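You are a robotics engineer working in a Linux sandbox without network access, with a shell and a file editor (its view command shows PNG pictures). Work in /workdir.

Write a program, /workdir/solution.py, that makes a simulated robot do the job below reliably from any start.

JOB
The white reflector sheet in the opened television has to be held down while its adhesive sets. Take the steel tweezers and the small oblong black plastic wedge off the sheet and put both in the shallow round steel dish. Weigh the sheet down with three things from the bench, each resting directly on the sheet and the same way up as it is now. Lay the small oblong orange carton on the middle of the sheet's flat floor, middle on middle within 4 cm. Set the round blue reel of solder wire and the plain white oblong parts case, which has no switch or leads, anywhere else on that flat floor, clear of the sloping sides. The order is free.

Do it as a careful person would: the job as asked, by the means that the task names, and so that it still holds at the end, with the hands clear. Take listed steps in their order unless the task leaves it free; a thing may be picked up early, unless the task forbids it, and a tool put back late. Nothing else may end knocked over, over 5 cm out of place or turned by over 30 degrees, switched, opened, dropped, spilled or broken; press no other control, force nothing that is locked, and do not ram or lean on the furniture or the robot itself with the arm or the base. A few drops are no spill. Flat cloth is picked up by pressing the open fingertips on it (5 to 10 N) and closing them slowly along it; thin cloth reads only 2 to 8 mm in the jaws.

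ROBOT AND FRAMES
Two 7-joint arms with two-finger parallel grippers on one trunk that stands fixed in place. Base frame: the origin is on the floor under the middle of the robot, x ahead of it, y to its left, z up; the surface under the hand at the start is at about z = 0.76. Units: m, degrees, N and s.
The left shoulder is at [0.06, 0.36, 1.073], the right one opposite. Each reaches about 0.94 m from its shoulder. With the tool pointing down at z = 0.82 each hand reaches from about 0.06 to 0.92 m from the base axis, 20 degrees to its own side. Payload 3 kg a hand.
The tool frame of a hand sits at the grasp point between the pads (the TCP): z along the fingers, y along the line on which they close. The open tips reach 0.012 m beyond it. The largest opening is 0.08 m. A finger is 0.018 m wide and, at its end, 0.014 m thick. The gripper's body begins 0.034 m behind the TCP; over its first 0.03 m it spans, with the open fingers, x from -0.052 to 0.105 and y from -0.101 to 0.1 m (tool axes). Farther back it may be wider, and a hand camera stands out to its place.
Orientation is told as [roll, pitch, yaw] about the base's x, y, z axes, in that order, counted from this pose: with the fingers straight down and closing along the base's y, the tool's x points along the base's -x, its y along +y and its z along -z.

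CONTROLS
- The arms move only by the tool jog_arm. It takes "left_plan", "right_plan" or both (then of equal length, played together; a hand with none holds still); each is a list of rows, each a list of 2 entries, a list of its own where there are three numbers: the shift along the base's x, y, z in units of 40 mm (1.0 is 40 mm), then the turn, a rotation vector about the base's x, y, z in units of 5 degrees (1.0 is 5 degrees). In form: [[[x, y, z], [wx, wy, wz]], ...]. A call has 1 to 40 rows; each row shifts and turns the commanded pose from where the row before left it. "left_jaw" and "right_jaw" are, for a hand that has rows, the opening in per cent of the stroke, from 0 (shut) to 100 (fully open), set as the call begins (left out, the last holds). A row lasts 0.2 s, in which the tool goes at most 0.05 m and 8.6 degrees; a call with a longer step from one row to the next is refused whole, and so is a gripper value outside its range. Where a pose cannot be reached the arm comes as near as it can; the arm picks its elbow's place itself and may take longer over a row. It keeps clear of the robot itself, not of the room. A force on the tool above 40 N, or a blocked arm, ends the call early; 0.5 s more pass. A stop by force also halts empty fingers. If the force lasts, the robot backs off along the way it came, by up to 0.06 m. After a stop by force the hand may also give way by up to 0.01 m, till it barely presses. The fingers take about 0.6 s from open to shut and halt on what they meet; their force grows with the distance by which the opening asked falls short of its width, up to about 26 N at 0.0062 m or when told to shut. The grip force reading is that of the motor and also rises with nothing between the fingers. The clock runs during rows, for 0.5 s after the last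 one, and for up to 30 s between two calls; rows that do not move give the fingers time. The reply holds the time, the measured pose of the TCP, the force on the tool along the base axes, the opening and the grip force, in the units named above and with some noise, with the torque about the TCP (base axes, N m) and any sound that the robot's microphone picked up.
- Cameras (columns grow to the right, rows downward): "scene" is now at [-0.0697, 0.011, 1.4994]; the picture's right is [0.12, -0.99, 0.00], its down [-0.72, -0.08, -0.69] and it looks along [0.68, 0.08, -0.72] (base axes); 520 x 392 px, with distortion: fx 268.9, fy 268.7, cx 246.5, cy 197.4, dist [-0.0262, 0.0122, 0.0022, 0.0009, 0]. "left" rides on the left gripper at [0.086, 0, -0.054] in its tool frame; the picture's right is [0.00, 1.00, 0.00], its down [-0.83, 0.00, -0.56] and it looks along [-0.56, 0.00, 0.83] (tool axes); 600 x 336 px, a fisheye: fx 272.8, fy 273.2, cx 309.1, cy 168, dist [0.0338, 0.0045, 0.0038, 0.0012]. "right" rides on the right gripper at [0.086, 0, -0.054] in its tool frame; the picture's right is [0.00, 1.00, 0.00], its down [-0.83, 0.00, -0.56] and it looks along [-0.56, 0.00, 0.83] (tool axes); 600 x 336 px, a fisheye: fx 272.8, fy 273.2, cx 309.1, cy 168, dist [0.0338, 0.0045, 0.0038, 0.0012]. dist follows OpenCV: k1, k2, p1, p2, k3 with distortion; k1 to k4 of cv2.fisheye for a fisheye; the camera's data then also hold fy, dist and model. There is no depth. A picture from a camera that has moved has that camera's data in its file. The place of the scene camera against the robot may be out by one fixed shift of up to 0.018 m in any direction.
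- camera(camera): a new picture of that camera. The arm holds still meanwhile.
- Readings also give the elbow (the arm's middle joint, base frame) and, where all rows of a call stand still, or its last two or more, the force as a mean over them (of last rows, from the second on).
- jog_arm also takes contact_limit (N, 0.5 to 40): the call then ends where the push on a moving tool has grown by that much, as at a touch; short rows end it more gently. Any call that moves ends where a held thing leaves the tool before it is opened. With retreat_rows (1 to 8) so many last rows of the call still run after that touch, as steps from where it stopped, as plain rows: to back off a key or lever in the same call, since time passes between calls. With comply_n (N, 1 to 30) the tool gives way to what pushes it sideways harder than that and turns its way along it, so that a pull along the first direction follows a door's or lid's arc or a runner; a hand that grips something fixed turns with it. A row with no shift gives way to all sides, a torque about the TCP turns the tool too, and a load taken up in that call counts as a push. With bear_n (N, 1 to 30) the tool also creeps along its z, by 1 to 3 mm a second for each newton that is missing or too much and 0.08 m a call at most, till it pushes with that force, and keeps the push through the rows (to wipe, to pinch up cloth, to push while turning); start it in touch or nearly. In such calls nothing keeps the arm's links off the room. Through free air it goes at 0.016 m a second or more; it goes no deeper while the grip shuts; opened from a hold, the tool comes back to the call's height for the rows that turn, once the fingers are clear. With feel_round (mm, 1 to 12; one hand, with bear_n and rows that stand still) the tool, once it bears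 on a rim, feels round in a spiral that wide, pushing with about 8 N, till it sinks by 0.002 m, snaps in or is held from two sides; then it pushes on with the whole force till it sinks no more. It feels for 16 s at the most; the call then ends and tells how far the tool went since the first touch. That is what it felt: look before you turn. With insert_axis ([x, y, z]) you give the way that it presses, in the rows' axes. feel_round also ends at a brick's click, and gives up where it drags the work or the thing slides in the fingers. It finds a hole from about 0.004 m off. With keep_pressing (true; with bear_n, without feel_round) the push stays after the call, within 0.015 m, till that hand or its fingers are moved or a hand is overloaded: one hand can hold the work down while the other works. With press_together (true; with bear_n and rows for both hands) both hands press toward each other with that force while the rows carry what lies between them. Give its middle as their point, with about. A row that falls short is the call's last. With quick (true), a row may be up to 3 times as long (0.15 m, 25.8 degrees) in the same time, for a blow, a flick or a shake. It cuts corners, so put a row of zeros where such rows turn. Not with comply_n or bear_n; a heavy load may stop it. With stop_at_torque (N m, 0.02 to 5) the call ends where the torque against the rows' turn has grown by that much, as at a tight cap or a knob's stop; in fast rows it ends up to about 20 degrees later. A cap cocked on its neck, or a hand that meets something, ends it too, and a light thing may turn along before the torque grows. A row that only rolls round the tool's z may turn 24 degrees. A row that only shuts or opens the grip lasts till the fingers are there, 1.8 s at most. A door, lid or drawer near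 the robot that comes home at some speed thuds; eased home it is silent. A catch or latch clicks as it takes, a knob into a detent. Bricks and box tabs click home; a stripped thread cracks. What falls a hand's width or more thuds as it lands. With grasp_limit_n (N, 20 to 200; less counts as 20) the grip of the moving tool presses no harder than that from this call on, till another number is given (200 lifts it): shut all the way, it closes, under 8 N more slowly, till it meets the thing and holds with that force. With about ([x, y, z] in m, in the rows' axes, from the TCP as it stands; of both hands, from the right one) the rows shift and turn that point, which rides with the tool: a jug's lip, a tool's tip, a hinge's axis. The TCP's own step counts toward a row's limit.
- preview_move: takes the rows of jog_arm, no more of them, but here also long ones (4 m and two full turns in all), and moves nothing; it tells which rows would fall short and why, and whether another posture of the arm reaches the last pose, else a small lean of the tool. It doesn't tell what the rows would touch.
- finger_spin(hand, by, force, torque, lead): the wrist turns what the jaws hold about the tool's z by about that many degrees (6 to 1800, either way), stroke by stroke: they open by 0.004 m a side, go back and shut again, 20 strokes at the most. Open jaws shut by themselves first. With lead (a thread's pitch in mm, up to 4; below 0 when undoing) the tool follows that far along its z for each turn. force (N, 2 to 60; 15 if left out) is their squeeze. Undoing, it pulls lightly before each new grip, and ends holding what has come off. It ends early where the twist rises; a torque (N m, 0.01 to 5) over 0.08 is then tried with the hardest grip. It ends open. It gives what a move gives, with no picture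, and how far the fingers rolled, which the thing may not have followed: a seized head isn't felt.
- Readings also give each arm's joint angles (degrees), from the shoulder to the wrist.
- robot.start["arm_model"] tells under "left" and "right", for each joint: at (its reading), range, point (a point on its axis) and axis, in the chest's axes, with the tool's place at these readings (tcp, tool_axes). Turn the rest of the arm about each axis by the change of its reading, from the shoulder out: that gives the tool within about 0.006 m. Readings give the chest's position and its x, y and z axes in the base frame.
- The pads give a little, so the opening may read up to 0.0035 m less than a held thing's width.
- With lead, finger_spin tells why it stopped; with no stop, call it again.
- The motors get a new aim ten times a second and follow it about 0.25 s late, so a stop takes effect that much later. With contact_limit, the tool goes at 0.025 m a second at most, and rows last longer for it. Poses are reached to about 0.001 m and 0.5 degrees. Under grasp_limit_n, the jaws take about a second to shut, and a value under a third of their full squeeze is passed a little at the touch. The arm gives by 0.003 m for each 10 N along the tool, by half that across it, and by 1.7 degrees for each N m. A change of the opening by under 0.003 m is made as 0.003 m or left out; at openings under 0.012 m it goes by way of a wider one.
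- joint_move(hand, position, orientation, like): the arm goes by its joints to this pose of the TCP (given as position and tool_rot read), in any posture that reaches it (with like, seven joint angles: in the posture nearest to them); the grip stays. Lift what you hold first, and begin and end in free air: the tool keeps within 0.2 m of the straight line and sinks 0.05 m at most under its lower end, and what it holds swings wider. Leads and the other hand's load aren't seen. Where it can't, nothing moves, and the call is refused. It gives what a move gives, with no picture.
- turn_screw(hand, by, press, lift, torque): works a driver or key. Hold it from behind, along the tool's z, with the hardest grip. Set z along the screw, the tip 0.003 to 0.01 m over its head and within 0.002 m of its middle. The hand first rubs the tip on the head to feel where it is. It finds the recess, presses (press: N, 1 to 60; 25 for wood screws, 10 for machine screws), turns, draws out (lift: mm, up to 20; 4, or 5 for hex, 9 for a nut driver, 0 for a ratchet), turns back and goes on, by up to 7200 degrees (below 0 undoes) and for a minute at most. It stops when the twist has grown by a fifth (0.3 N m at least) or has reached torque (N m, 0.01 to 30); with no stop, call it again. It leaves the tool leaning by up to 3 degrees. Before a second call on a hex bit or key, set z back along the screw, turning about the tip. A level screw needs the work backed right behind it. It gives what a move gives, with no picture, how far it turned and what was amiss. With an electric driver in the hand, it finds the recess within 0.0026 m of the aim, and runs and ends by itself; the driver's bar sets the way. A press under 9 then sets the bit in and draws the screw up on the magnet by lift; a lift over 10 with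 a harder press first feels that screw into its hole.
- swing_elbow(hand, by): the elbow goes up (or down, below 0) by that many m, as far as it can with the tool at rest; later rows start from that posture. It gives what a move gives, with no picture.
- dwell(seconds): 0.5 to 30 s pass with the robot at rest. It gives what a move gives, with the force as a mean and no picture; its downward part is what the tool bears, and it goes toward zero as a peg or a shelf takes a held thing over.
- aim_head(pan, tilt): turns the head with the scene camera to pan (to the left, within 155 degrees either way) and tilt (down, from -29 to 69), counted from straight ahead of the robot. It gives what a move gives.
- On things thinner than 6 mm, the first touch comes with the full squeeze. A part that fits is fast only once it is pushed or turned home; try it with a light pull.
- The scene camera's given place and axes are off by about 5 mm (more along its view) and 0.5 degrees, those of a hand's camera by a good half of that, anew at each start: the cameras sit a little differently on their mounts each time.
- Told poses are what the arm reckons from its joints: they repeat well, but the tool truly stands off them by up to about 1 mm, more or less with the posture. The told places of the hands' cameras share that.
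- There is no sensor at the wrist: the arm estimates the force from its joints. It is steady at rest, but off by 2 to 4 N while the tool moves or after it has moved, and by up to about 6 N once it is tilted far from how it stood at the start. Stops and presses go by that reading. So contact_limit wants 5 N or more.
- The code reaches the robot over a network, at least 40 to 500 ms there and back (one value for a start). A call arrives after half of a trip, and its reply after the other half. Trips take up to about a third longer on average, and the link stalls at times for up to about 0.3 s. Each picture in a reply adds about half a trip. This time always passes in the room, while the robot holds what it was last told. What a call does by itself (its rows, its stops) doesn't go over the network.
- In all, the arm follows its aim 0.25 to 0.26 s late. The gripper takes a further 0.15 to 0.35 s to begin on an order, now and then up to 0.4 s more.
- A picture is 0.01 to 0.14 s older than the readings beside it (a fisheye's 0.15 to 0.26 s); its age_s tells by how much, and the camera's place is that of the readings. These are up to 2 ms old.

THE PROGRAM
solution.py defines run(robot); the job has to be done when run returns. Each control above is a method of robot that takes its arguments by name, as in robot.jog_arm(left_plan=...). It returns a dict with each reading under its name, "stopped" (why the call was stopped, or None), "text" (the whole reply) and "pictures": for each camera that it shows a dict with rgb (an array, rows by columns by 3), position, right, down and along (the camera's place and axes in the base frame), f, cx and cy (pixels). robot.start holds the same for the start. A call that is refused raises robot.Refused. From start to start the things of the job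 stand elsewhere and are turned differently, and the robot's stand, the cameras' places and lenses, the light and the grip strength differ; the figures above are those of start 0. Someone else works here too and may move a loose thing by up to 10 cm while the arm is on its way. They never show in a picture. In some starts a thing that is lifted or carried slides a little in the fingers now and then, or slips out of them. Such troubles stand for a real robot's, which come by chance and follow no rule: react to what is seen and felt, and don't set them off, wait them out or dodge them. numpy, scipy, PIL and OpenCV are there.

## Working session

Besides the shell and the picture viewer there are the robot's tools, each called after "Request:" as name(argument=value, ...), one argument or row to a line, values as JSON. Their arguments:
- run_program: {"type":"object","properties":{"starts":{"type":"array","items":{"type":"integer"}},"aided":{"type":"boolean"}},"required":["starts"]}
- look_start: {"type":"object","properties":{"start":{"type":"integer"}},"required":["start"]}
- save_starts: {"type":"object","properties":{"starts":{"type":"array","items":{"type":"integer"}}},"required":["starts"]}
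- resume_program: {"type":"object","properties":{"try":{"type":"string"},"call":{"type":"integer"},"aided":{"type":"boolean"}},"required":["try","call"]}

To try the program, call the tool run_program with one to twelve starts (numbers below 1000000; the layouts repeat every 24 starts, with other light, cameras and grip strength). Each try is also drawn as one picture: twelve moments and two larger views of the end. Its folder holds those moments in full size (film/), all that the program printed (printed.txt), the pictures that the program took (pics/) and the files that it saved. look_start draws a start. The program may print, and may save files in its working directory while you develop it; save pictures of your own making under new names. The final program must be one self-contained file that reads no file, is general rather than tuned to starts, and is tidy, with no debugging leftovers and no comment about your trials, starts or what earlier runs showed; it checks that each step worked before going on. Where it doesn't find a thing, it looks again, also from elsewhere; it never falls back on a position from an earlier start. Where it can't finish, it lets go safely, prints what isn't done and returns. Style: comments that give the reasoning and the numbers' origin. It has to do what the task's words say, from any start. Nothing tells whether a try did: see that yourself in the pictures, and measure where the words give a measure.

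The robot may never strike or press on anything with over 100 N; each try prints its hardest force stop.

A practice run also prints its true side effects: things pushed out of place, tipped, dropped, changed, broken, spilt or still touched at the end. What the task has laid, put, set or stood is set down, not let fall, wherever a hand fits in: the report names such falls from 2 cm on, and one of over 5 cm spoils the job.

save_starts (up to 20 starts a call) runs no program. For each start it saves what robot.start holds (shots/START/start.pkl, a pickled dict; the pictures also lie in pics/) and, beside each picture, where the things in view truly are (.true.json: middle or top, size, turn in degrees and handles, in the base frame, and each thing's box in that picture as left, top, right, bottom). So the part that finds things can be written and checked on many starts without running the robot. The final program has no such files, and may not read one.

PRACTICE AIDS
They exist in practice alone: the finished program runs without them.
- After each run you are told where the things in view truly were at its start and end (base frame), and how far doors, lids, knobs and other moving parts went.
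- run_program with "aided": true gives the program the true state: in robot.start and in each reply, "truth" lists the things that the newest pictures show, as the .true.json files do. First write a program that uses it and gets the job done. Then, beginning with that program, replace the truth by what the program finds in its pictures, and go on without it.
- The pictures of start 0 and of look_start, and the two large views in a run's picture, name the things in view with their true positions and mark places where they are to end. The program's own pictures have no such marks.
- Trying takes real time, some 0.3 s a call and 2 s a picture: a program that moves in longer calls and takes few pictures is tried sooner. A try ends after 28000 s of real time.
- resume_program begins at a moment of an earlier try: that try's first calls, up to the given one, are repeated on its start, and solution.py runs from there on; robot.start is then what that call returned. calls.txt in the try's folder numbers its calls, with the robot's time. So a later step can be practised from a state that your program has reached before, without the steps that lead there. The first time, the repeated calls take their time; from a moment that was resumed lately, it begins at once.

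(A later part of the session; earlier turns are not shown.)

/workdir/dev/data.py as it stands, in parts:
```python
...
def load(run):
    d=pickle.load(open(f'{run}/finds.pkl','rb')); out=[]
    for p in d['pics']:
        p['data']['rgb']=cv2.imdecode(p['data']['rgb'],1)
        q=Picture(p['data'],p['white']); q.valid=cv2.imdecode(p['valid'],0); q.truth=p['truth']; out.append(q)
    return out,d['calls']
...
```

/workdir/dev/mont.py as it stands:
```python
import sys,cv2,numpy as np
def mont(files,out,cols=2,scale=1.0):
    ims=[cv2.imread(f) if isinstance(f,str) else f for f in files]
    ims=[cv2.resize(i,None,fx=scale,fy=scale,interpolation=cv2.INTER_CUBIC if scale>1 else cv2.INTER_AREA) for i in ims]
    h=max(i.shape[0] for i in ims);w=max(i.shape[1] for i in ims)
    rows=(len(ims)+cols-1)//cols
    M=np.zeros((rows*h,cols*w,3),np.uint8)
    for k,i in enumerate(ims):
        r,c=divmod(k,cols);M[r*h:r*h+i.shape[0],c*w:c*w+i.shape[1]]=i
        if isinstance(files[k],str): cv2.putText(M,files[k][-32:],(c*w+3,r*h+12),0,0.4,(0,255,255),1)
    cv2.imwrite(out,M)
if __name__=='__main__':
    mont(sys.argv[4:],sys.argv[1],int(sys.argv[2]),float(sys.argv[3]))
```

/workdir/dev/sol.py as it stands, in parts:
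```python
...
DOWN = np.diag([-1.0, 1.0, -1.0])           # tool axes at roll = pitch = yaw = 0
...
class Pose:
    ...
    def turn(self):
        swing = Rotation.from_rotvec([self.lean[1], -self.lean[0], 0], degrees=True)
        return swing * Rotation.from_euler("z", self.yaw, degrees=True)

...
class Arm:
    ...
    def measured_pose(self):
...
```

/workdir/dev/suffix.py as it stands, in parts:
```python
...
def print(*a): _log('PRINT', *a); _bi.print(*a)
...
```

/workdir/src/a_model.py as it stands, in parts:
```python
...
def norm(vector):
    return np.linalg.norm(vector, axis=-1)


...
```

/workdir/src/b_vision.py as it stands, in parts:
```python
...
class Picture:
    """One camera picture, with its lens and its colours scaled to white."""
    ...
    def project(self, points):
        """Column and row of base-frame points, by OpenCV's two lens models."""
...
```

```bash
cd /workdir && cat src/e_job.py dev/suffix.py
```

```text
# -------------------------------------------------------------------- the job

# The views from the first four places cover the bench in reach. The others lie
# between and beside them, for what a finger or the television's frame has hidden.
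LOOKOUTS = [(0.42, 0.27), (0.80, 0.22), (0.42, -0.27), (0.80, -0.22), (0.45, -0.60),
            (0.70, -0.55), (0.60, -0.30), (0.45, -0.02), (0.75, 0.02), (0.70, 0.55), (0.45, 0.60)]


class Job:
    def __init__(self, robot):
        self.robot = robot
        self.arms = [Arm(robot, "left"), Arm(robot, "right")]
        self.bench = None

    # ---- looking

    def take_turn(self, arm):
        """Only one arm works at a time; the other waits at its side."""
        for other in self.arms:
            if other is not arm:
                other.park()

    def snap(self, arm):
        # The arm lags 0.25 s and the picture is as old again: stand still first.
        arm.play([STILL] * 2, arm.pose)
        arm.check_hold()
        picture = Picture(self.robot.camera(camera=arm.side)["pictures"][arm.side], arm.white)
        picture.hide_hand(arm.measured_pose(), arm.opening)
        return picture

    def view_from_above(self, xy, z=1.05, swing=0):
        """A wide picture of the bench round xy, by the hand on that side."""
        arm = min(self.arms, key=lambda a: a.radius(xy))
        self.take_turn(arm)
        heading = arm.heading(xy)
        radius = np.clip(arm.radius(xy), 0.36, 0.68)
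        # The camera looks 34 degrees ahead of the fingers. Leaning them back
        # turns it downward, where there is no need to look farther out.
        back = 24 * float(ramp(arm.radius(xy), 0.70, 0.55))
        yaw = 0.4 * heading + swing
        arm.travel(arm.wound(Pose(arm.shoulder + radius * unit(heading), z, yaw, -back * unit(yaw))), OPEN)
        return arm, self.snap(arm)

    def find_television(self):
        for arm in self.arms:
            arm.park()
        for pan in (0, 30, -30, 60, -60):
            self.robot.aim_head(pan=pan, tilt=50)
            rough = find_sheet(Picture(self.robot.camera(camera="scene")["pictures"]["scene"]))
            if rough:
                # The head camera may be 0.03 off; a hand's is good to about 0.005 from there.
                arm, picture = self.view_from_above(rough.xy, 1.12)
                sheet = fit_sheet(picture, rough)
                if sheet:
                    arm.white = picture.white
                    self.bench = Bench(sheet)
                    return
        raise Trouble("the television was not found")

    def survey(self, things):
        """Look over the bench and keep, for each thing, the place that fits best."""
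        best = {}
        for count, xy in enumerate(LOOKOUTS):
            if count >= 4 and len(best) == len(things):
                break
            arm, picture = self.view_from_above(np.array(xy))
            arm.white = picture.white
            for thing in things:
                place = self.spot(picture, thing, picture.aim(BENCH_Z), 0.40)
                if place and (thing not in best or place.score > best[thing].score):
                    best[thing] = place
        self.bench.at.update(best)

    def spot(self, picture, thing, xy, radius):
        return find_thing(picture, thing, self.bench.surfaces(thing, picture.position), xy, radius)

    def update(self, picture, thing, radius=0.13):
        """Look for the thing round its last place: someone may have moved it by 0.10."""
        bench = self.bench
        place = self.spot(picture, thing, bench.at[thing].xy, radius)
        if place:
            if thing is DISH:       # what lies in the dish goes along with it
                for small in filter(bench.in_dish, SMALL):
                    bench.at[small].xy = bench.at[small].xy + place.xy - bench.at[DISH].xy
            bench.at[thing] = place
        return place is not None

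    def search(self, thing):
        """Find a thing again: from above its last place, then all over the bench."""
        if thing in self.bench.at:
            for z, swing in ((0.95, 0), (0.93, -50), (0.99, 50)):
                if self.update(self.view_from_above(self.bench.at[thing].xy, z, swing)[1], thing, 0.20):
                    return
            del self.bench.at[thing]
        self.survey([thing])
        if thing not in self.bench.at:
            raise Trouble(f"the {thing.name} was not found")

    def still_there(self, arm, thing):
        """Look from where the hand is. False if the thing has left its place; it is then found anew."""
        before = self.bench.at[thing]
        if not self.update(self.snap(arm), thing):
            self.search(thing)
            return False
        return norm(self.bench.at[thing].xy - before.xy) < 0.02

    # ---- handling

    def draw_nearer(self, thing):
        """Slide a box that lies beyond upright reach nearer, with a fingertip on its top.

        Leaning the fingers outward gains up to 0.11 of reach.
        """
        bench = self.bench
        xy = bench.at[thing].xy
        # An arm that also reaches the floor's middle saves handing the thing over.
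        arms = sorted(self.arms, key=lambda a: a.radius(xy)
                      - (0.1 if a.radius(bench.floor.xy) < UPRIGHT_REACH and a.radius(xy) < 0.88 else 0))
        arm = next((a for a in arms if drag_path(bench, a, thing)), None) if thing in WEIGHTS else None
        if arm is None:
            raise Trouble(f"the {thing.name} is out of reach")
        self.take_turn(arm)
        opening, poses = drag_path(bench, arm, thing)
        arm.travel(Pose(poses[-1].xy, 0.90, poses[-1].yaw, poses[-1].lean), OPEN)
        for clearance in (0.07, 0.035):
            arm.move(poses[0].at(poses[0].z + clearance))
            if not self.still_there(arm, thing):
                return
            path = drag_path(bench, arm, thing)
            if path is None:
                return
            opening, poses = path
        arm.move(poses[0].at(poses[0].z + 0.03), opening)
        if abs(arm.touch_down(poses[0], 0.006)) < 0.0055:
            # The stretched arm gives 0.0006 for each N: this makes about 7 N in
            # all, enough for the pad to keep its hold all the way.
            arm.nudge(-0.001)
            arm.slide_along(poses)
        arm.rise()
        arm.move(Pose(arm.shoulder + 0.76 * unit(arm.heading(arm.pose.xy)), 0.90, arm.pose.yaw), OPEN)
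        bench.at[thing].xy = bench.at[thing].xy + (poses[-1].xy - poses[0].xy) / 2
        self.still_there(arm, thing)

    def choose(self, thing):
        """Arm and grip of the best transfer that the robot says it can follow."""
        for arm, grip, berth in transfers(self.bench, self.arms, thing)[:16]:
            self.take_turn(arm)
            arm.rise()
            above = grip.pose.overhead()
            if arm.can_follow([above, grip.pose, above, berth.pose.overhead(), berth.pose]):
                return arm, grip
        raise Trouble(f"no hand can get at the {thing.name}")

    def close_in(self, arm, thing, grip):
        """Lower the hand in two stages, correcting the grip by a look at each.

        The second look is from just over the thing, as it may be moved at any
        time. Returns None if it was.
        """
        arm.travel(grip.pose.overhead(), OPEN)
        for _ in range(2):
            if not self.still_there(arm, thing):
                return None
            grip = next((g for g in grips(self.bench, arm, thing) if abs(g.pose.yaw - grip.pose.yaw) < 25), None)
            if grip is None:
                return None
            arm.move(grip.pose.at(grip.pose.z + HOVER), grip.opening)
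        return grip

    def approach(self, thing):
        """Bring a hand just over the thing, ready to take it."""
        for _ in range(8):
            if thing not in self.bench.at:
                self.search(thing)
            if all(arm.radius(self.bench.at[thing].xy) > UPRIGHT_REACH for arm in self.arms):
                self.draw_nearer(thing)
                continue
            arm, grip = self.choose(thing)
            grip = self.close_in(arm, thing, grip)
            if grip:
                return arm, grip
        raise Trouble(f"the {thing.name} was never where the last look had shown it")

    def pick(self, arm, thing, grip):
        if arm.touch_down(grip.pose, 0.0, 7) > 0.007:
            raise Trouble(f"the fingers met something on their way down to the {thing.name}")
        arm.set_jaws(0.0)
        # The pads give, so the reading may be 0.0035 under the width.
        if not thing.width - 0.006 < arm.opening < thing.width + 0.005:
            arm.set_jaws(grip.opening)
            raise Trouble(f"the fingers did not shut on the {thing.name}")
        arm.held = thing
        arm.rise()

    def carry(self, arm, thing, grip, blocked):
        """Bring the held thing over its berth. The dish gets a fresh look from there."""
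        bench = self.bench
        for _ in range(5):
            berth = next((b for b in varied(berths(bench, arm, thing, grip, blocked), 10)
                          if arm.can_follow([b.pose.overhead(), b.pose])), None)
            if berth is None:
                break
            arm.travel(berth.pose.overhead())
            if DISH not in bench.at or bench.gap(DISH, berth.place.xy) > 0:
                return berth
            before = bench.at[DISH].xy
            if not self.update(self.snap(arm), DISH):
                arm.move(Pose(arm.pose.xy, 0.96, arm.pose.yaw, -15 * unit(arm.pose.yaw)))
                if not self.update(self.snap(arm), DISH, 0.20):
                    del bench.at[DISH]      # the thing is parked on the floor meanwhile
            elif norm(bench.at[DISH].xy - before) < 0.02:
                for fresh in berths(bench, arm, thing, grip, blocked):
                    if abs(fresh.pose.yaw - berth.pose.yaw) < 15 and bench.gap(DISH, fresh.place.xy) < 0:
                        return fresh
        raise Trouble(f"no place for the {thing.name} is in reach")

    def put(self, arm, thing, grip):
        blocked = []
        for _ in range(3):
            berth = self.carry(arm, thing, grip, blocked)
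            arm.move(berth.pose.at(CARRY_Z - 0.015))
            early = arm.touch_down(berth.pose.at(berth.pose.z + berth.short), 0.0 if berth.short else 0.002)
            # A thing that slid in the fingers touches a little early. From 0.015
            # on, it stands on something else: every box and the rim are higher.
            if early < 0.015:
                arm.nudge(0.0008)
                arm.held = None
                arm.set_jaws(release_opening(thing))
                self.bench.at[thing] = berth.place
                arm.rise()
                return
            arm.rise()
            if thing in WEIGHTS:
                blocked.append(berth.place.xy)
        raise Trouble(f"something is in the way of the {thing.name}")

    def confirm(self, arm, thing):
        """Look at what the hand has just set down."""
        arm.move(Pose(arm.pose.xy, CARRY_Z + 0.02, arm.pose.yaw), OPEN)
        picture = self.snap(arm)
        if self.bench.in_dish(thing):
            self.update(picture, DISH)
        if not self.update(picture, thing, 0.05):
            self.search(thing)

    def let_go(self, arm):
        """Set down whatever the hand holds, right where it is, and lift the hand clear."""
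        if arm.held:
            thing, arm.held = arm.held, None
            arm.feel_to(arm.pose.at(BENCH_Z + TIP), 7, 0.003)
            arm.set_jaws(release_opening(thing))
            self.bench.at[thing] = Place(arm.pose.xy, arm.pose.yaw)
        arm.rise()

    def settle(self, thing):
        """Move one thing until a look shows it where it belongs."""
        for _ in range(4):
            if self.bench.is_done(thing):
                return
            try:
                try:
                    if thing in SMALL and DISH not in self.bench.at:
                        self.search(DISH)
                    arm, grip = self.approach(thing)
                    self.pick(arm, thing, grip)
                    self.put(arm, thing, grip)
                    self.confirm(arm, thing)
                except Slipped as slip:
                    print(f"Note: {slip}.")
                    self.bench.at[thing] = Place(slip.xy)
                    self.search(thing)
            except (Trouble, self.robot.Refused) as trouble:
                print(f"Note: {trouble}.")
                for arm in self.arms:
                    self.let_go(arm)

    def inspect(self):
        """Look at everything once more: later steps, or someone else, may have shifted it."""
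        bench = self.bench
        for group in ((DISH,) + SMALL, (REEL,), (CARTON,), (CASE,)):
            known = [thing for thing in group if thing in bench.at]
            if known:
                picture = self.view_from_above(bench.at[known[0]].xy, 0.90)[1]
            for thing in known:
                if not self.update(picture, thing, 0.05):
                    try:
                        self.search(thing)
                    except Trouble as trouble:
                        print(f"Note: {trouble}.")

    def undone(self):
        return [t for t in SMALL + WEIGHTS if not (self.bench and self.bench.is_done(t))]

    def work(self):
        self.find_television()
        self.survey(SMALL + WEIGHTS + (DISH,))
        for _ in range(3):
            # The sheet is cleared first, so that no weight comes to lie on a small thing.
            for thing in SMALL + (REEL, CARTON, CASE):
                self.settle(thing)
            self.inspect()
            if not self.undone():
                return

    def withdraw(self):
        for arm in self.arms:
            try:
                self.let_go(arm)
                arm.park()
            except (Trouble, self.robot.Refused) as trouble:
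                print(f"Note: {trouble}.")


def run(robot):
    job = Job(robot)
    try:
        job.work()
    except (Trouble, robot.Refused) as trouble:
        print(f"Stopped: {trouble}.")
    job.withdraw()
    undone = job.undone()
    if undone:
        print("Not done, or not seen in its place: " + ", ".join(thing.name for thing in undone) + ".")
    else:
        print("Done: tweezers and wedge are in the dish; carton, reel and case rest on the sheet.")


# ---- DEV ONLY
import pickle as _pk, time as _tm, builtins as _bi, traceback as _tb
_f = open('log.txt', 'w'); _T = {}; _calls = []; _pics = []; _now = [0]
_N = {WEDGE: 'black plastic wedge', TWEEZERS: 'steel tweezers', CARTON: 'orange carton', REEL: 'reel of solder wire', CASE: 'white parts case', DISH: 'steel screw dish'}
def _log(*a): _f.write(f'{_now[0]:6.1f} ' + ' '.join(map(str, a)) + '\n'); _f.flush()
def print(*a): _log('PRINT', *a); _bi.print(*a)
class _Rob:
    def __init__(s, r): s.r = r; s.start = r.start; s.Refused = r.Refused; s.note(r.start)
    def note(s, rep):
        _now[0] = rep.get('time', _now[0]); tr = rep.get('truth')
        if tr:
            for t in (tr['things'] if isinstance(tr, dict) else tr): _T[t['name']] = dict(t, t=_now[0])
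    def __getattr__(s, n):
        def f(**k):
            try: rep = getattr(s.r, n)(**k)
            except s.Refused as e: _log('REFUSED', n, e); raise
            s.note(rep)
            if n == 'jog_arm':
                h = 'left' if 'left_plan' in k else 'right'
                _log('  jog', h, len(k[h + '_plan']), {a: round(b, 1) for a, b in k.items() if 'plan' not in a}, rep[h + '_position'], rep[h + '_tool_rot'], 'F', rep[h + '_ft_force'], 'w', rep[h + '_width'], 'q', [round(q) for q in rep[h + '_joint angles']], rep['stopped'] or '', [l for l in rep['text'].split('\n') if 'sound' in l or 'heard' in l] or '')
            if n == 'preview_move' and 'every row' not in rep['text']: _log('  PREVIEW', rep['text'])
            return rep
        return f
_find = find_thing
def find_thing(picture, thing, surfaces, xy, radius):
    t0 = _tm.process_time(); p = _find(picture, thing, surfaces, xy, radius); dt = _tm.process_time() - t0
    if not hasattr(picture, 'idx'):
        picture.idx = len(_pics); picture.truth = dict(_T); _pics.append(dict(data=picture.data, white=picture.white, valid=picture.valid, truth=dict(_T)))
    t = picture.truth.get(_N[thing])
    _calls.append(dict(pic=picture.idx, thing=_N[thing], xy=xy, radius=radius, at={_N[k]: (v.xy, v.yaw) for k, v in _job[0].bench.at.items()}, sheet=(_job[0].bench.sheet.xy, _job[0].bench.sheet.yaw), got=p and (p.xy, p.yaw, p.score)))
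    msg = 'none' if p is None else f'{p.xy.round(4)} {p.yaw:.0f} s={p.score:.2f}'
    if t and p: msg += f' err={((p.xy - t["centre"][:2]) * 1000).round(1)}'
    _log('FIND', thing.name, 'pic', picture.idx, 'r', radius, msg, 'true', t and (t['centre'], t['yaw'], t['tilt']), f'{dt:.1f}s')
    if USE_TRUTH and t:
        return Place(np.array(t['centre'][:2]), t['yaw'] if thing.period else 0., 1.) if norm(np.array(t['centre'][:2]) - xy) < radius else None
    return p
_job = []
_fs = fit_sheet
def fit_sheet(picture, guess):
    r = _fs(picture, guess)
    if picture.data['model'] == 'fisheye':
        picture.idx = len(_pics); picture.truth = dict(_T); _pics.append(dict(data=picture.data, white=picture.white, valid=picture.valid, truth=dict(_T), guess=(guess.xy, guess.yaw)))
    return r
def _wrap(n):
    g = getattr(Job, n)
    def f(s, *a, **k):
        if not _job: _job.append(s)
        _log(n.upper(), *[getattr(x, 'name', getattr(x, 'side', '')) for x in a]); r = g(s, *a, **k)
        if n in ('carry',): _log('   ->', r)
        if n == 'approach' and r: _log('   ->', r[0].side, r[1])
        if n == 'find_television': _log('   -> SHEET', s.bench.sheet, s.bench.floor.xy, _T.get('backlight pan of the television'))
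        return r
    setattr(Job, n, f)
for _n in ('find_television', 'survey', 'search', 'draw_nearer', 'approach', 'pick', 'carry', 'put', 'confirm', 'inspect', 'withdraw'): _wrap(_n)
_run = run
def run(robot):
    try: _run(_Rob(robot))
    except Exception: _log(_tb.format_exc()); raise
    finally:
        for p in _pics:
            p['data'] = dict(p['data']); p['data']['rgb'] = cv2.imencode('.png', np.asarray(p['data']['rgb']))[1]; p['valid'] = cv2.imencode('.png', p['valid'])[1]
        _pk.dump(dict(pics=_pics, calls=_calls), open('finds.pkl', 'wb'))
```

```bash
cd /workdir && cat dev/t_find.py dev/r_find.py dev/data.py dev/v1.py dev/t_drag.py dev/list.py dev/runs.txt dev/ed.py dev/f.sh dev/g.sh; ls /tmp/ev_*; ls shots | head -50 | tr '\n' ' '
```

```text
# t_find.py things(comma initials or all) runs...
import time,os
os.environ['OMP_NUM_THREADS']='1'; os.environ['OPENBLAS_NUM_THREADS']='1'
from data import *
from multiprocessing import Pool
cv2.setNumThreads(1)
LIM={'008_start0':16,'008_start7':15,'008_start15':15,'008_start12':31}
def job(a):
    run,names=a; P,C=load('runs/'+run); out=[]
    for c in C:
        if c['pic']>=LIM.get(run,999) or not any(n in c['thing'] for n in names): continue
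        q=P[c['pic']]; th=N[c['thing']]; b=Bench(Place(*c['sheet']))
        if 'at' in c: b.at={N[k]:Place(*v) for k,v in c['at'].items()}
        elif c['radius']<.3: b.at={N[k]:Place(np.array(v['centre'][:2]),v['yaw']) for k,v in q.truth.items() if k in N}
        t0=time.process_time(); find_thing(q,th,b.surfaces(th,q.position),c['xy'],c['radius']); fits=q.fits
        t=q.truth.get(c['thing']); vis=0
        if t and t['t']==max(v['t'] for v in q.truth.values()) and norm(np.array(t['centre'][:2])-c['xy'])<c['radius']:
            vis=q.sample(Place(np.array(t['centre'][:2]),t['yaw']).to_base(edge_points(th.outline,.01,1)[0]),t['centre'][2]+th.height/2)[1].mean()
        out.append(dict(run=run,c=c,t=t,vis=vis,dt=time.process_time()-t0,cam=q.position,axes=q.axes,fits=[dict(xy=f.xy,yaw=f.yaw,s=f.score,scale=f.scale,dev=f.dev) for f in fits]))
    return out
if __name__=='__main__':
    names=sys.argv[1].split(',') if sys.argv[1]!='all' else ['wedge','tweezers','carton','reel','case','dish']
    runs=sys.argv[2:] or open('dev/runs.txt').read().split()
    R=sum(Pool(2).map(job,[(r,names) for r in runs],1),[])
    for n in names: pickle.dump([r for r in R if n in r['c']['thing']],open(f'/tmp/ev_{n}.pkl','wb'))
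from data import *
from mont import mont
np.set_printoptions(precision=2,suppress=True,linewidth=200)
names=sys.argv[1].split(',') if sys.argv[1]!='all' else ['wedge','tweezers','carton','reel','case','dish']
K=int(sys.argv[2]) if len(sys.argv)>2 else 3
ims=[]; cache={}
def crop(r,f,lab):
    if r['run'] not in cache: cache.clear(); cache[r['run']]=load('runs/'+r['run'])[0]
    q=cache[r['run']][r['c']['pic']]; th=N[r['c']['thing']]; im=np.ascontiguousarray(q.data['rgb'][...,::-1]); b=Bench(Place(*r['c']['sheet']))
    xy=f['xy'] if f else np.array(r['t']['centre'][:2])
    z=np.mean(f['dev'][4]) if f else r['t']['centre'][2]; c=q.project(np.append(xy,z)); w=max(th.length*1.6,.08)/norm(np.append(xy,z)-q.position)*273; k=200/w
    o=cv2.warpAffine(im,np.array([[k,0,100-k*c[0]],[0,k,100-k*c[1]]]),(200,200),flags=cv2.INTER_CUBIC)
    if f:
        Pp=Place(xy,f['yaw']).to_base(th.outline*f['scale']); px=(q.project(np.column_stack([Pp,np.broadcast_to(f['dev'][4],len(Pp))]))-c)*k+100
        for p in px: cv2.circle(o,tuple(p.round().astype(int).tolist()),1,(255,0,255),-1)
    cv2.putText(o,lab,(2,12),0,.42,(0,255,0),1); ims.append(o)
for n in names:
    R=pickle.load(open(f'/tmp/ev_{n}.pkl','rb')); T=[];F=[]
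    for r in R:
        ok=lambda f:r['t'] and norm(f['xy']-r['t']['centre'][:2])<(.03 if r['c']['radius']>.3 else .016)
        tf=max((f for f in r['fits'] if ok(f)),key=lambda f:f['s'],default=None); ff=max((f for f in r['fits'] if not ok(f)),key=lambda f:f['s'],default=None)
        if r['vis']>.95 and r['t']['centre'][2]<.8 and norm(r['cam']-r['t']['centre'])<.45: T.append((tf['s'] if tf else 0,r,tf))
        if ff and not (tf and tf['s']>ff['s'] and norm(tf['xy']-ff['xy'])<.08): F.append((ff['s'],r,ff))
    T.sort(key=lambda x:x[0]); F.sort(key=lambda x:-x[0])
    print(n,len(T),'true pct',np.percentile([x[0] for x in T],[0,5,25,50]),'false',np.percentile([x[0] for x in F] or [0],[50,90,100]),'time %.1f'%max(r['dt'] for r in R))
    for tag,L in (('T',T),('F',F)):
        for s,r,f in L[:K]:
            print('  ',tag,r['run'],r['c']['pic'],'%.2f'%s,f and f"{np.array(f['dev'][:3])} {f['dev'][3]}"); crop(r,f,f"{tag} {n} {s:.2f}")
        for _ in range(K-len(L[:K])): ims.append(np.zeros((200,200,3),'u1'))
if ims: mont(ims,'/tmp/m.png',2*K if K<5 else K,1)
import pickle,glob,cv2,numpy as np,sys
sys.path.insert(0,'/workdir/dev')
import sol
from sol import *
N={'black plastic wedge':WEDGE,'steel tweezers':TWEEZERS,'orange carton':CARTON,'reel of solder wire':REEL,'white parts case':CASE,'steel screw dish':DISH}
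def load(run):
    d=pickle.load(open(f'{run}/finds.pkl','rb')); out=[]
    for p in d['pics']:
        p['data']['rgb']=cv2.imdecode(p['data']['rgb'],1)
        q=Picture(p['data'],p['white']); q.valid=cv2.imdecode(p['valid'],0); q.truth=p['truth']; out.append(q)
    return out,d['calls']
def show(q,label=''):
    im=np.ascontiguousarray(q.data['rgb'][...,::-1]); c,_=cv2.findContours(q.valid,cv2.RETR_LIST,cv2.CHAIN_APPROX_NONE); cv2.drawContours(im,c,-1,(0,160,0),1)
    cv2.putText(im,label,(40,14),0,0.45,(0,255,255),1); return im
def draw(im,q,thing,place,z,col=(255,0,255)):
    P=place.to_base(thing.outline); px=q.project(np.column_stack([P,np.broadcast_to(z,len(P))])); cv2.polylines(im,[(px*16).round().astype('i4')],True,col,1,cv2.LINE_AA,4)
import sys
from data import *
from mont import mont
run=sys.argv[1]; idx=list(map(int,sys.argv[2:]))
P,C=load('runs/'+run)
print(len(P))
mont([show(P[i],str(i)) for i in idx if i<len(P)],'/tmp/m.png',3 if len(idx)>4 else 2,1.0)
import pickle,time
from data import *
from list import truth
class R: pass
for s in range(24):
    r=R(); r.start=pickle.load(open(f'shots/{s}/start.pkl','rb')); T=truth(s)
    if 'orange carton' not in T: print(s,'no carton'); continue
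    b=Bench(Place(np.array(T['opened television']['centre'][:2]),-90))
    for n,t in N.items():
        if n in T: b.at[t]=Place(np.array(T[n]['centre'][:2]),T[n]['yaw'])
    A=[Arm(r,'left'),Arm(r,'right')]; c=b.at[CARTON]
    if min(a.radius(c.xy) for a in A)<UPRIGHT_REACH: continue
    for a in A:
        if a.radius(c.xy)>.95: continue
        t0=time.time(); p=drag_path(b,a,CARTON)
        print(s,a.side,c.xy,'r %.3f rel %d'%(a.radius(c.xy),(c.yaw-a.heading(c.xy))%180),p and ('w %.3f lean %d->%d'%(p[0],norm(p[1][0].lean)+.1,norm(p[1][-1].lean)+.1),c.to_local(p[1][0].to_base([0,a.sign*p[0]/2,TIP])[:2]).round(3),(p[1][-1].xy-p[1][0].xy).round(3)),'%.1fs'%(time.time()-t0))
import json,sys,glob
import numpy as np
def truth(s):
    d={}
    for c in ['scene','left','right']:
        for t in json.load(open(f'shots/{s}/pics/000_{c}.true.json'))['things']:
            d.setdefault(t['name'],t)
    return d
if __name__=='__main__':
    names=set()
    for s in range(24): names|=set(truth(s))
    for n in sorted(names):
        print(n)
        for s in range(26):
            t=truth(s).get(n)
            if t and 'lead' not in n and 'sprung' not in n and 'blanket' not in n: print('  ',s,t.get('centre',t.get('top')),t.get('size'),t.get('yaw'),t.get('tilt'),t.get('foot_top_z'))
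007_start2 007_start11 008_start0 008_start3 008_start7 008_start11 008_start12 008_start15 011_start1w 011_start2w 011_start5w 011_start6w
import re
def sub(f,a,b,cnt=1):
    s=open(f).read(); assert s.count(a)>=1,(f,a); open(f,'w').write(s.replace(a,b,cnt))
def between(f,a,b,new):
    s=open(f).read(); i=s.index(a); j=s.index(b,i+1) if b else len(s); open(f,'w').write(s[:i]+new+s[j:])
awk -v a=$2 -v b=$3 '$1>=a && $1<=b' runs/$1/log.txt | sed 's/contact_limit/lim/; s/array//g; s/, /,/g; s/stopped in row/STOP/' | cut -c1-${4:-150}; echo
# g.sh run pattern [n] [width]
grep -E "$2" runs/$1/log.txt | head -${3:-30} | sed 's/contact_limit/lim/; s/array//g; s/, /,/g; s/q \[[^]]*\]//; s/stopped in row/STOP/; s/the force on the tool//' | cut -c1-${4:-170}; echo
/tmp/ev_carton.pkl
/tmp/ev_case.pkl
/tmp/ev_dish.pkl
/tmp/ev_reel.pkl
/tmp/ev_tweezers.pkl
/tmp/ev_wedge.pkl
0 1 10 11 12 13 14 15 16 17 18 19 2 20 21 22 23 24 25 26 27 28 29 3 30 31 32 33 34 35 36 37 38 39 4 5 6 7 8 9 
```

View /workdir/start0/pics/000_scene.png

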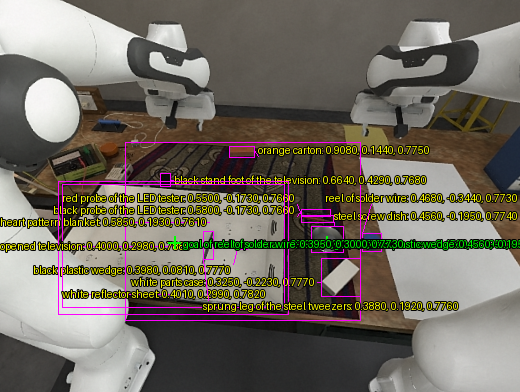

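View /workdir/start0/pics/000_left.png

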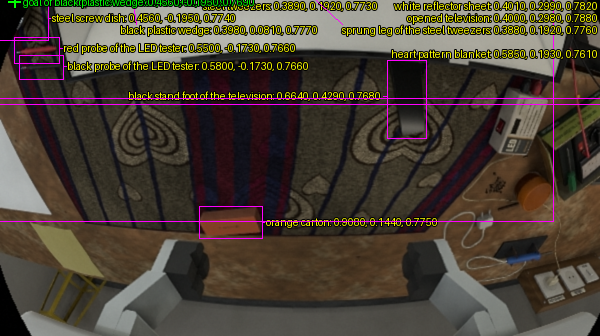

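```bash
cd /workdir && cat > /tmp/a.py <<'E'
import sys; sys.path.insert(0,'/workdir/dev')
from data import *
from mont import mont
ims=[]
for s,side in ((0,'left'),(11,'left'),(11,'right'),(6,'right'),(5,'left'),(3,'right')):
    st=pickle.load(open(f'shots/{s}/start.pkl','rb')); d=st['pictures'][side]
    im=np.ascontiguousarray(np.asarray(d['rgb'])[200:336,100:500,::-1]); im=cv2.resize(im,None,fx=2,fy=2,interpolation=cv2.INTER_CUBIC)
    cv2.putText(im,f"{s} {side} f{d['f']:.0f} cx{d['cx']:.0f} cy{d['cy']:.0f} {np.asarray(d['rgb']).shape}",(200,14),0,.5,(0,255,255),1); ims.append(im)
mont(ims,'/tmp/m.png',2,1)
E
python3 /tmp/a.py
```

```text
(no output)
```

View /tmp/m.png

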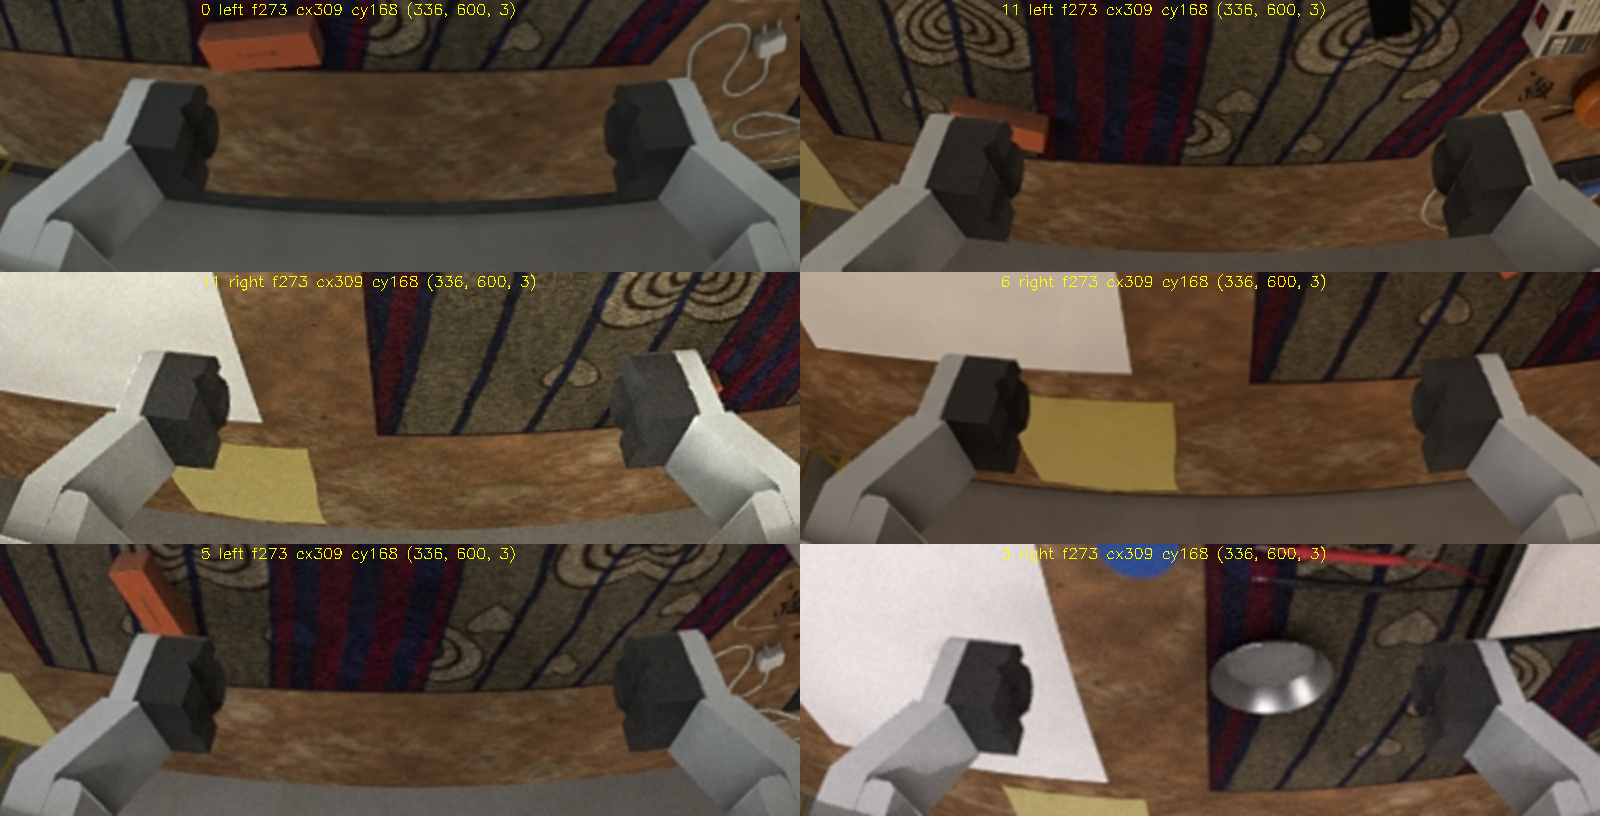

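```bash
cd /workdir && cat > /tmp/a.py <<'E'
import sys; sys.path.insert(0,'/workdir/dev')
from data import *
from mont import mont
np.set_printoptions(precision=3,suppress=True,linewidth=200)
class R: pass
for s in list(range(0,14)):
    r=R(); r.start=st=pickle.load(open(f'shots/{s}/start.pkl','rb'))
    for side in ('left','right'):
        d=st['pictures'][side]; p=Arm(r,side).measured_pose(); M=p.turn.as_matrix()@DOWN
        print(s,side,(np.array(d['position'])-p.position)@M*1000,np.array(d['along'])@M,np.array(d['right'])@M,d['f'],d['cx'],d['cy'],d['dist'])
E
python3 /tmp/a.py; cat shots/11/pics/000_left.true.json | head -c 1200
```

```text
0 left [ 85.901   0.45  -55.4  ] [-0.562 -0.     0.827] [0.001 1.    0.001] 272.8 309.1 168.0 [0.034 0.004 0.004 0.001]
0 right [ 86.603   0.254 -55.552] [-0.562 -0.002  0.827] [0.    1.    0.002] 272.8 309.1 168.0 [0.034 0.004 0.004 0.001]
1 left [ 86.1  -0.4 -54.9] [-0.562  0.001  0.827] [ 0.001  1.    -0.   ] 272.8 309.1 168.0 [0.034 0.004 0.004 0.001]
1 right [ 86.      0.253 -55.501] [-0.562  0.001  0.827] [ 0.001  1.    -0.001] 272.8 309.1 168.0 [0.034 0.004 0.004 0.001]
2 left [ 85.6   0.3 -55.4] [-0.561 -0.     0.828] [-0.001  1.     0.   ] 272.8 309.1 168.0 [0.034 0.004 0.004 0.001]
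2 right [ 87.1   0.6 -55.7] [-0.561 -0.001  0.827] [-0.001  1.     0.   ] 272.8 309.1 168.0 [0.034 0.004 0.004 0.001]
3 left [ 86.4   0.2 -54.8] [-0.563 -0.001  0.827] [-0.001  1.     0.001] 272.8 309.1 168.0 [0.034 0.004 0.004 0.001]
3 right [ 86.703  -0.251 -55.351] [-0.562 -0.001  0.827] [-0.002  1.     0.   ] 272.8 309.1 168.0 [0.034 0.004 0.004 0.001]
4 left [ 85.597  -0.649 -55.1  ] [-0.562 -0.     0.827] [0.001 1.    0.001] 272.8 309.1 168.0 [0.034 0.004 0.004 0.001]
4 right [ 85.9   0.5 -55.4] [-0.561 -0.001  0.827] [0.    1.    0.001] 272.8 309.1 168.0 [0.034 0.004 0.004 0.001]
5 left [ 86.499  -0.551 -55.4  ] [-0.561 -0.     0.828] [0.    1.    0.001] 272.8 309.1 168.0 [0.034 0.004 0.004 0.001]
5 right [ 85.497  -0.049 -55.451] [-0.562  0.     0.827] [0.001 1.    0.   ] 272.8 309.1 168.0 [0.034 0.004 0.004 0.001]
6 left [ 85.7  -0.3 -54.9] [-0.562  0.     0.827] [0.001 1.    0.001] 272.8 309.1 168.0 [0.034 0.004 0.004 0.001]
6 right [ 86.3   0.5 -55.2] [-0.562  0.     0.827] [0.002 1.    0.001] 272.8 309.1 168.0 [0.034 0.004 0.004 0.001]
7 left [ 85.6   0.2 -55. ] [-0.562  0.001  0.827] [-0.001  1.    -0.001] 272.8 309.1 168.0 [0.034 0.004 0.004 0.001]
7 right [ 86.7   0.3 -55.7] [-0.561  0.001  0.828] [-0.     1.    -0.002] 272.8 309.1 168.0 [0.034 0.004 0.004 0.001]
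8 left [ 86.3   0.5 -55. ] [-0.562  0.     0.827] [0. 1. 0.] 272.8 309.1 168.0 [0.034 0.004 0.004 0.001]
8 right [ 86.399  -0.551 -55.2  ] [-0.563  0.     0.827] [0.001 1.    0.   ] 272.8 309.1 168.0 [0.034 0.004 0.004 0.001]
9 left [ 86.797  -0.6   -55.349] [-0.562  0.001  0.827] [ 0.001  1.    -0.   ] 272.8 309.1 168.0 [0.034 0.004 0.004 0.001]
9 right [ 85.603   0.05  -55.649] [-0.562  0.001  0.827] [ 0.001  1.    -0.   ] 272.8 309.1 168.0 [0.034 0.004 0.004 0.001]
10 left [ 86.9  -0.3 -54.8] [-0.563 -0.001  0.827] [-0.     1.     0.001] 272.8 309.1 168.0 [0.034 0.004 0.004 0.001]
10 right [ 85.5  -0.2 -55.3] [-0.562 -0.001  0.827] [-0.001  1.     0.001] 272.8 309.1 168.0 [0.034 0.004 0.004 0.001]
11 left [ 86.901   0.252 -55.401] [-0.563  0.002  0.827] [ 0.002  1.    -0.001] 272.8 309.1 168.0 [0.034 0.004 0.004 0.001]
11 right [ 86.2  -0.5 -55.7] [-0.563  0.001  0.827] [ 0.     1.    -0.001] 272.8 309.1 168.0 [0.034 0.004 0.004 0.001]
12 left [ 85.7  -0.7 -55.5] [-0.562  0.     0.827] [0.001 1.    0.001] 272.8 309.1 168.0 [0.034 0.004 0.004 0.001]
12 right [ 86.2   0.4 -55.9] [-0.561  0.001  0.827] [0.001 1.    0.   ] 272.8 309.1 168.0 [0.034 0.004 0.004 0.001]
13 left [ 86.3   0.4 -55.3] [-0.562 -0.001  0.827] [-0.  1.  0.] 272.8 309.1 168.0 [0.034 0.004 0.004 0.001]
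13 right [ 86.6  -0.4 -55.7] [-0.562 -0.001  0.827] [-0.001  1.     0.001] 272.8 309.1 168.0 [0.034 0.004 0.004 0.001]
{"time_s": 0.0, "things": [{"name": "steel tweezers", "centre": [0.439, 0.242, 0.773], "size": [0.125, 0.01, 0.002], "yaw": -4.0, "tilt": 0, "foot_top_z": [0.772, 0.774], "box": [223, -32, 247, 67]}, {"name": "steel screw dish", "centre": [0.471, -0.104, 0.774], "size": [0.104, 0.101, 0.023], "yaw": -71.0, "tilt": 0, "foot_top_z": [0.762, 0.786], "box": [20, 33, 80, 111]}, {"name": "black plastic wedge", "centre": [0.448, 0.13, 0.777], "size": [0.034, 0.01, 0.008], "yaw": -90.0, "tilt": 0, "foot_top_z": [0.773, 0.781], "box": [144, 30, 170, 42]}, {"name": "orange carton", "centre": [0.918, 0.084, 0.775], "size": [0.11, 0.04, 0.026], "yaw": -105.0, "tilt": 0, "foot_top_z": [0.762, 0.788], "box": [174, 247, 226, 277]}, {"name": "backlight pan of the television", "top": [0.445, 0.35, 0.773], "size": [0.56, 0.14], "yaw": -90.0}, {"name": "white parts case", "centre": [0.297, -0.106, 0.777], "size": [0.118, 0.049, 0.029], "yaw": -37.0, "tilt": 0, "foot_top_z": [0.762, 0.791], "box": [-1, -85, 69, 26]}, {"name": "reel of solder wire", "centre": [0.479, -0.278, 0.773], "size": [0.054, 0.054, 0.026], "yaw": -160.0, "tilt": 0, "foot_top_z": [0.76, 0.786], "box": [-13, 72, 19, 110]}, {"name"
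```

```bash
cd /workdir && cat > dev/t_cal.py <<'E'
from data import *
from mont import mont
np.set_printoptions(precision=2,suppress=True,linewidth=200)
class R: pass
def pics():
    for s in range(40):
        r=R(); r.start=st=pickle.load(open(f'shots/{s}/start.pkl','rb'))
        for side in ('left','right'): yield s,side,Picture(st['pictures'][side]),Arm(r,side).measured_pose()
L=list(pics())
from scipy.optimize import least_squares,minimize
s,side,q,pose=L[0]
def tool(q,pose):  # tool pose from the camera data
    M=pose.turn.as_matrix()@DOWN; return q.position-M@[.0862,0,-.0553],M
o,M=tool(q,pose)
def back(px,ax,val):
    f=lambda p:np.insert(p,ax,val)
    return f(least_squares(lambda p:q.project(o+M@f(p)).astype(float)-px,[0,0.],diff_step=None,x_scale=.01,jac=lambda p:np.array([(q.project(o+M@f(p+d))-q.project(o+M@f(p-d)))/2e-4 for d in np.eye(2)*1e-4]).T).x)
for A,B,C in (((176,241),(163.5,273),(182.5,298.5)),((433,240),(448.5,271.5),(429,300))):
    a,b=back(A,0,.009),back(B,0,.009); print(a*1000,b*1000,back(C,2,b[2])*1000)
E
python3 dev/t_cal.py
```

```text
[  9.   -51.49   7.92] [  9.   -51.02  -7.29] [ -8.61 -49.82  -7.29]
[ 9.   47.85  9.01] [ 9.   48.96 -6.14] [-11.09  48.16  -6.14]
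```

```bash
cd /workdir && cat > dev/t_cal.py <<'E'
from data import *
from mont import mont
np.set_printoptions(precision=2,suppress=True,linewidth=200)
class R: pass
def pics():
    for s in range(40):
        r=R(); r.start=st=pickle.load(open(f'shots/{s}/start.pkl','rb'))
        for side in ('left','right'): yield s,side,Picture(st['pictures'][side]),Arm(r,side).measured_pose()
L=list(pics())
from scipy.optimize import least_squares,minimize
def model(par):
    ya,yb,yc,za,zb,zc=par/1000
    A,B,C=np.array([.009,ya,za]),np.array([.009,yb,zb]),np.array([-.009,yc,zc])
    t=np.linspace(.08,.92,12)[:,None]
    P=np.vstack([A+t*(B-A),B+t*(C-B)]); n=np.vstack([[[0,1,0]]*12,[[0,.3,-1]]*12])
    return np.vstack([P,P*[1,-1,1]]),np.vstack([n,n*[1,-1,1]])
def score(q,pose,P,n,sh,ds):
    M=pose.turn.as_matrix()@DOWN; o=q.position-M@[.0862,0,-.0553]; g=np.log(q.rgb.mean(axis=2)+.02); tot=0
    for d in ds:
        v=[cv2.remap(g,q.project(o+((P+k*d*n)[None]-sh[:,None])@M.T),None,cv2.INTER_LINEAR) for k in (1,-1)]
        tot+=np.clip(v[0]-v[1],-1,1.).mean(axis=1)
    return tot/len(ds)
def fit(q,pose,P,n,b=None):
    if b is None:
        sh=np.array(list(product(*[np.linspace(-.012,.012,17)]*3))); b=sh[score(q,pose,P,n,sh,(.0012,)).argmax()]
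    for st in (.001,.0005,.00025):
        sh=b+np.array(list(product(range(-2,3),repeat=3)))*st; sc=score(q,pose,P,n,sh,(.0003,.0006,.0012)); b=sh[sc.argmax()]
    return b,sc.max()
par=np.array([49.7,50,49,8.5,-6.7,-6.7])
for it in range(3):
    P,n=model(par); F=[fit(q,p,P,n) for s,side,q,p in L]; B=np.array([f[0] for f in F]); S=np.array([f[1] for f in F])
    print(par,'mean',B.mean(0)*1000,'L',B[::2].mean(0)*1000,'R',B[1::2].mean(0)*1000,'sd',B.std(0)*1000,'max',abs(B).max(0)*1000,np.percentile(S,[0,10,50,100]))
    if it<2: par=minimize(lambda x:-np.mean([score(q,p,*model(np.r_[x[:3],8.5,x[3:]]),(b-B.mean(0)*[1,0,1])[None],(.0003,.0006,.0012))[0] for (s,side,q,p),b in list(zip(L,B))[:30]]),np.delete(par,3),method='Powell',options=dict(xtol=.02,maxiter=3)).x; par=np.r_[par[:3],8.5,par[3:]]
for (s,side,q,p),b,sc in zip(L,B,S):
    if s in (0,1,2,3,5,6,7,11,12,15): print(s,side,b*1000,round(sc,2))
ims=[]
for i in list(np.argsort(S)[:3])+list(np.argsort(-norm(B))[:3]):
    s,side,q,pose=L[i]; M=pose.turn.as_matrix()@DOWN; o=q.position-M@[.0862,0,-.0553]
    im=cv2.resize(np.ascontiguousarray(np.asarray(q.data['rgb'])[200:336,100:500,::-1]),None,fx=2,fy=2,interpolation=cv2.INTER_CUBIC)
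    for p in (q.project(o+(P-B[i])@M.T)-[100,200])*2+.5: cv2.circle(im,tuple(p.round().astype(int).tolist()),1,(255,0,255),-1)
    ims.append(im)
mont(ims,'/tmp/m.png',2,.8)
E
python3 dev/t_cal.py
```

```text
[49.7 50.  49.   8.5 -6.7 -6.7] mean [ 0.9   0.31 -1.29] L [ 0.66  0.19 -0.81] R [ 1.13  0.43 -1.78] sd [2.21 1.71 3.22] max [ 8.25  5.25 10.  ] [0.69 0.79 0.87 0.97]
[49.52 49.27 47.25  8.5  -5.55 -7.58] mean [0.12 0.31 0.03] L [-0.1   0.19  0.49] R [ 0.34  0.42 -0.43] sd [2.18 1.69 3.16] max [ 7.5   5.25 10.  ] [0.69 0.8  0.88 0.97]
[49.18 49.38 47.44  8.5  -5.56 -7.38] mean [-0.02  0.31  0.02] L [-0.23  0.19  0.47] R [ 0.19  0.42 -0.44] sd [2.18 1.69 3.17] max [ 7.25  5.25 10.  ] [0.7  0.81 0.89 0.98]
0 left [-1.    1.75  0.5 ] 0.9
0 right [ 0.25 -1.75 -1.75] 0.92
1 left [ 7.25  2.5  -4.75] 0.87
1 right [-4.    1.75  1.25] 0.93
2 left [-0.5   1.75  2.75] 0.87
2 right [-4.5  3.   1. ] 0.96
3 left [-1.25  1.75  0.  ] 0.85
3 right [ 2.75 -0.5   1.5 ] 0.86
5 left [-0.25  0.    2.25] 0.88
5 right [-0.5  2.5 -2.5] 0.94
6 left [-1.5   1.75  1.5 ] 0.77
6 right [ 0.   -0.5   0.25] 0.93
7 left [-0.75 -0.75 -1.75] 0.91
7 right [0.   1.5  2.75] 0.92
11 left [-2. -2. 10.] 0.91
11 right [ 0.   -0.25 -0.5 ] 0.94
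12 left [-1.25  0.5   2.75] 0.86
12 right [ 1.5  -1.25  2.75] 0.95
15 left [1.25 0.75 3.  ] 0.93
15 right [-1.   -2.5  -1.75] 0.84
```

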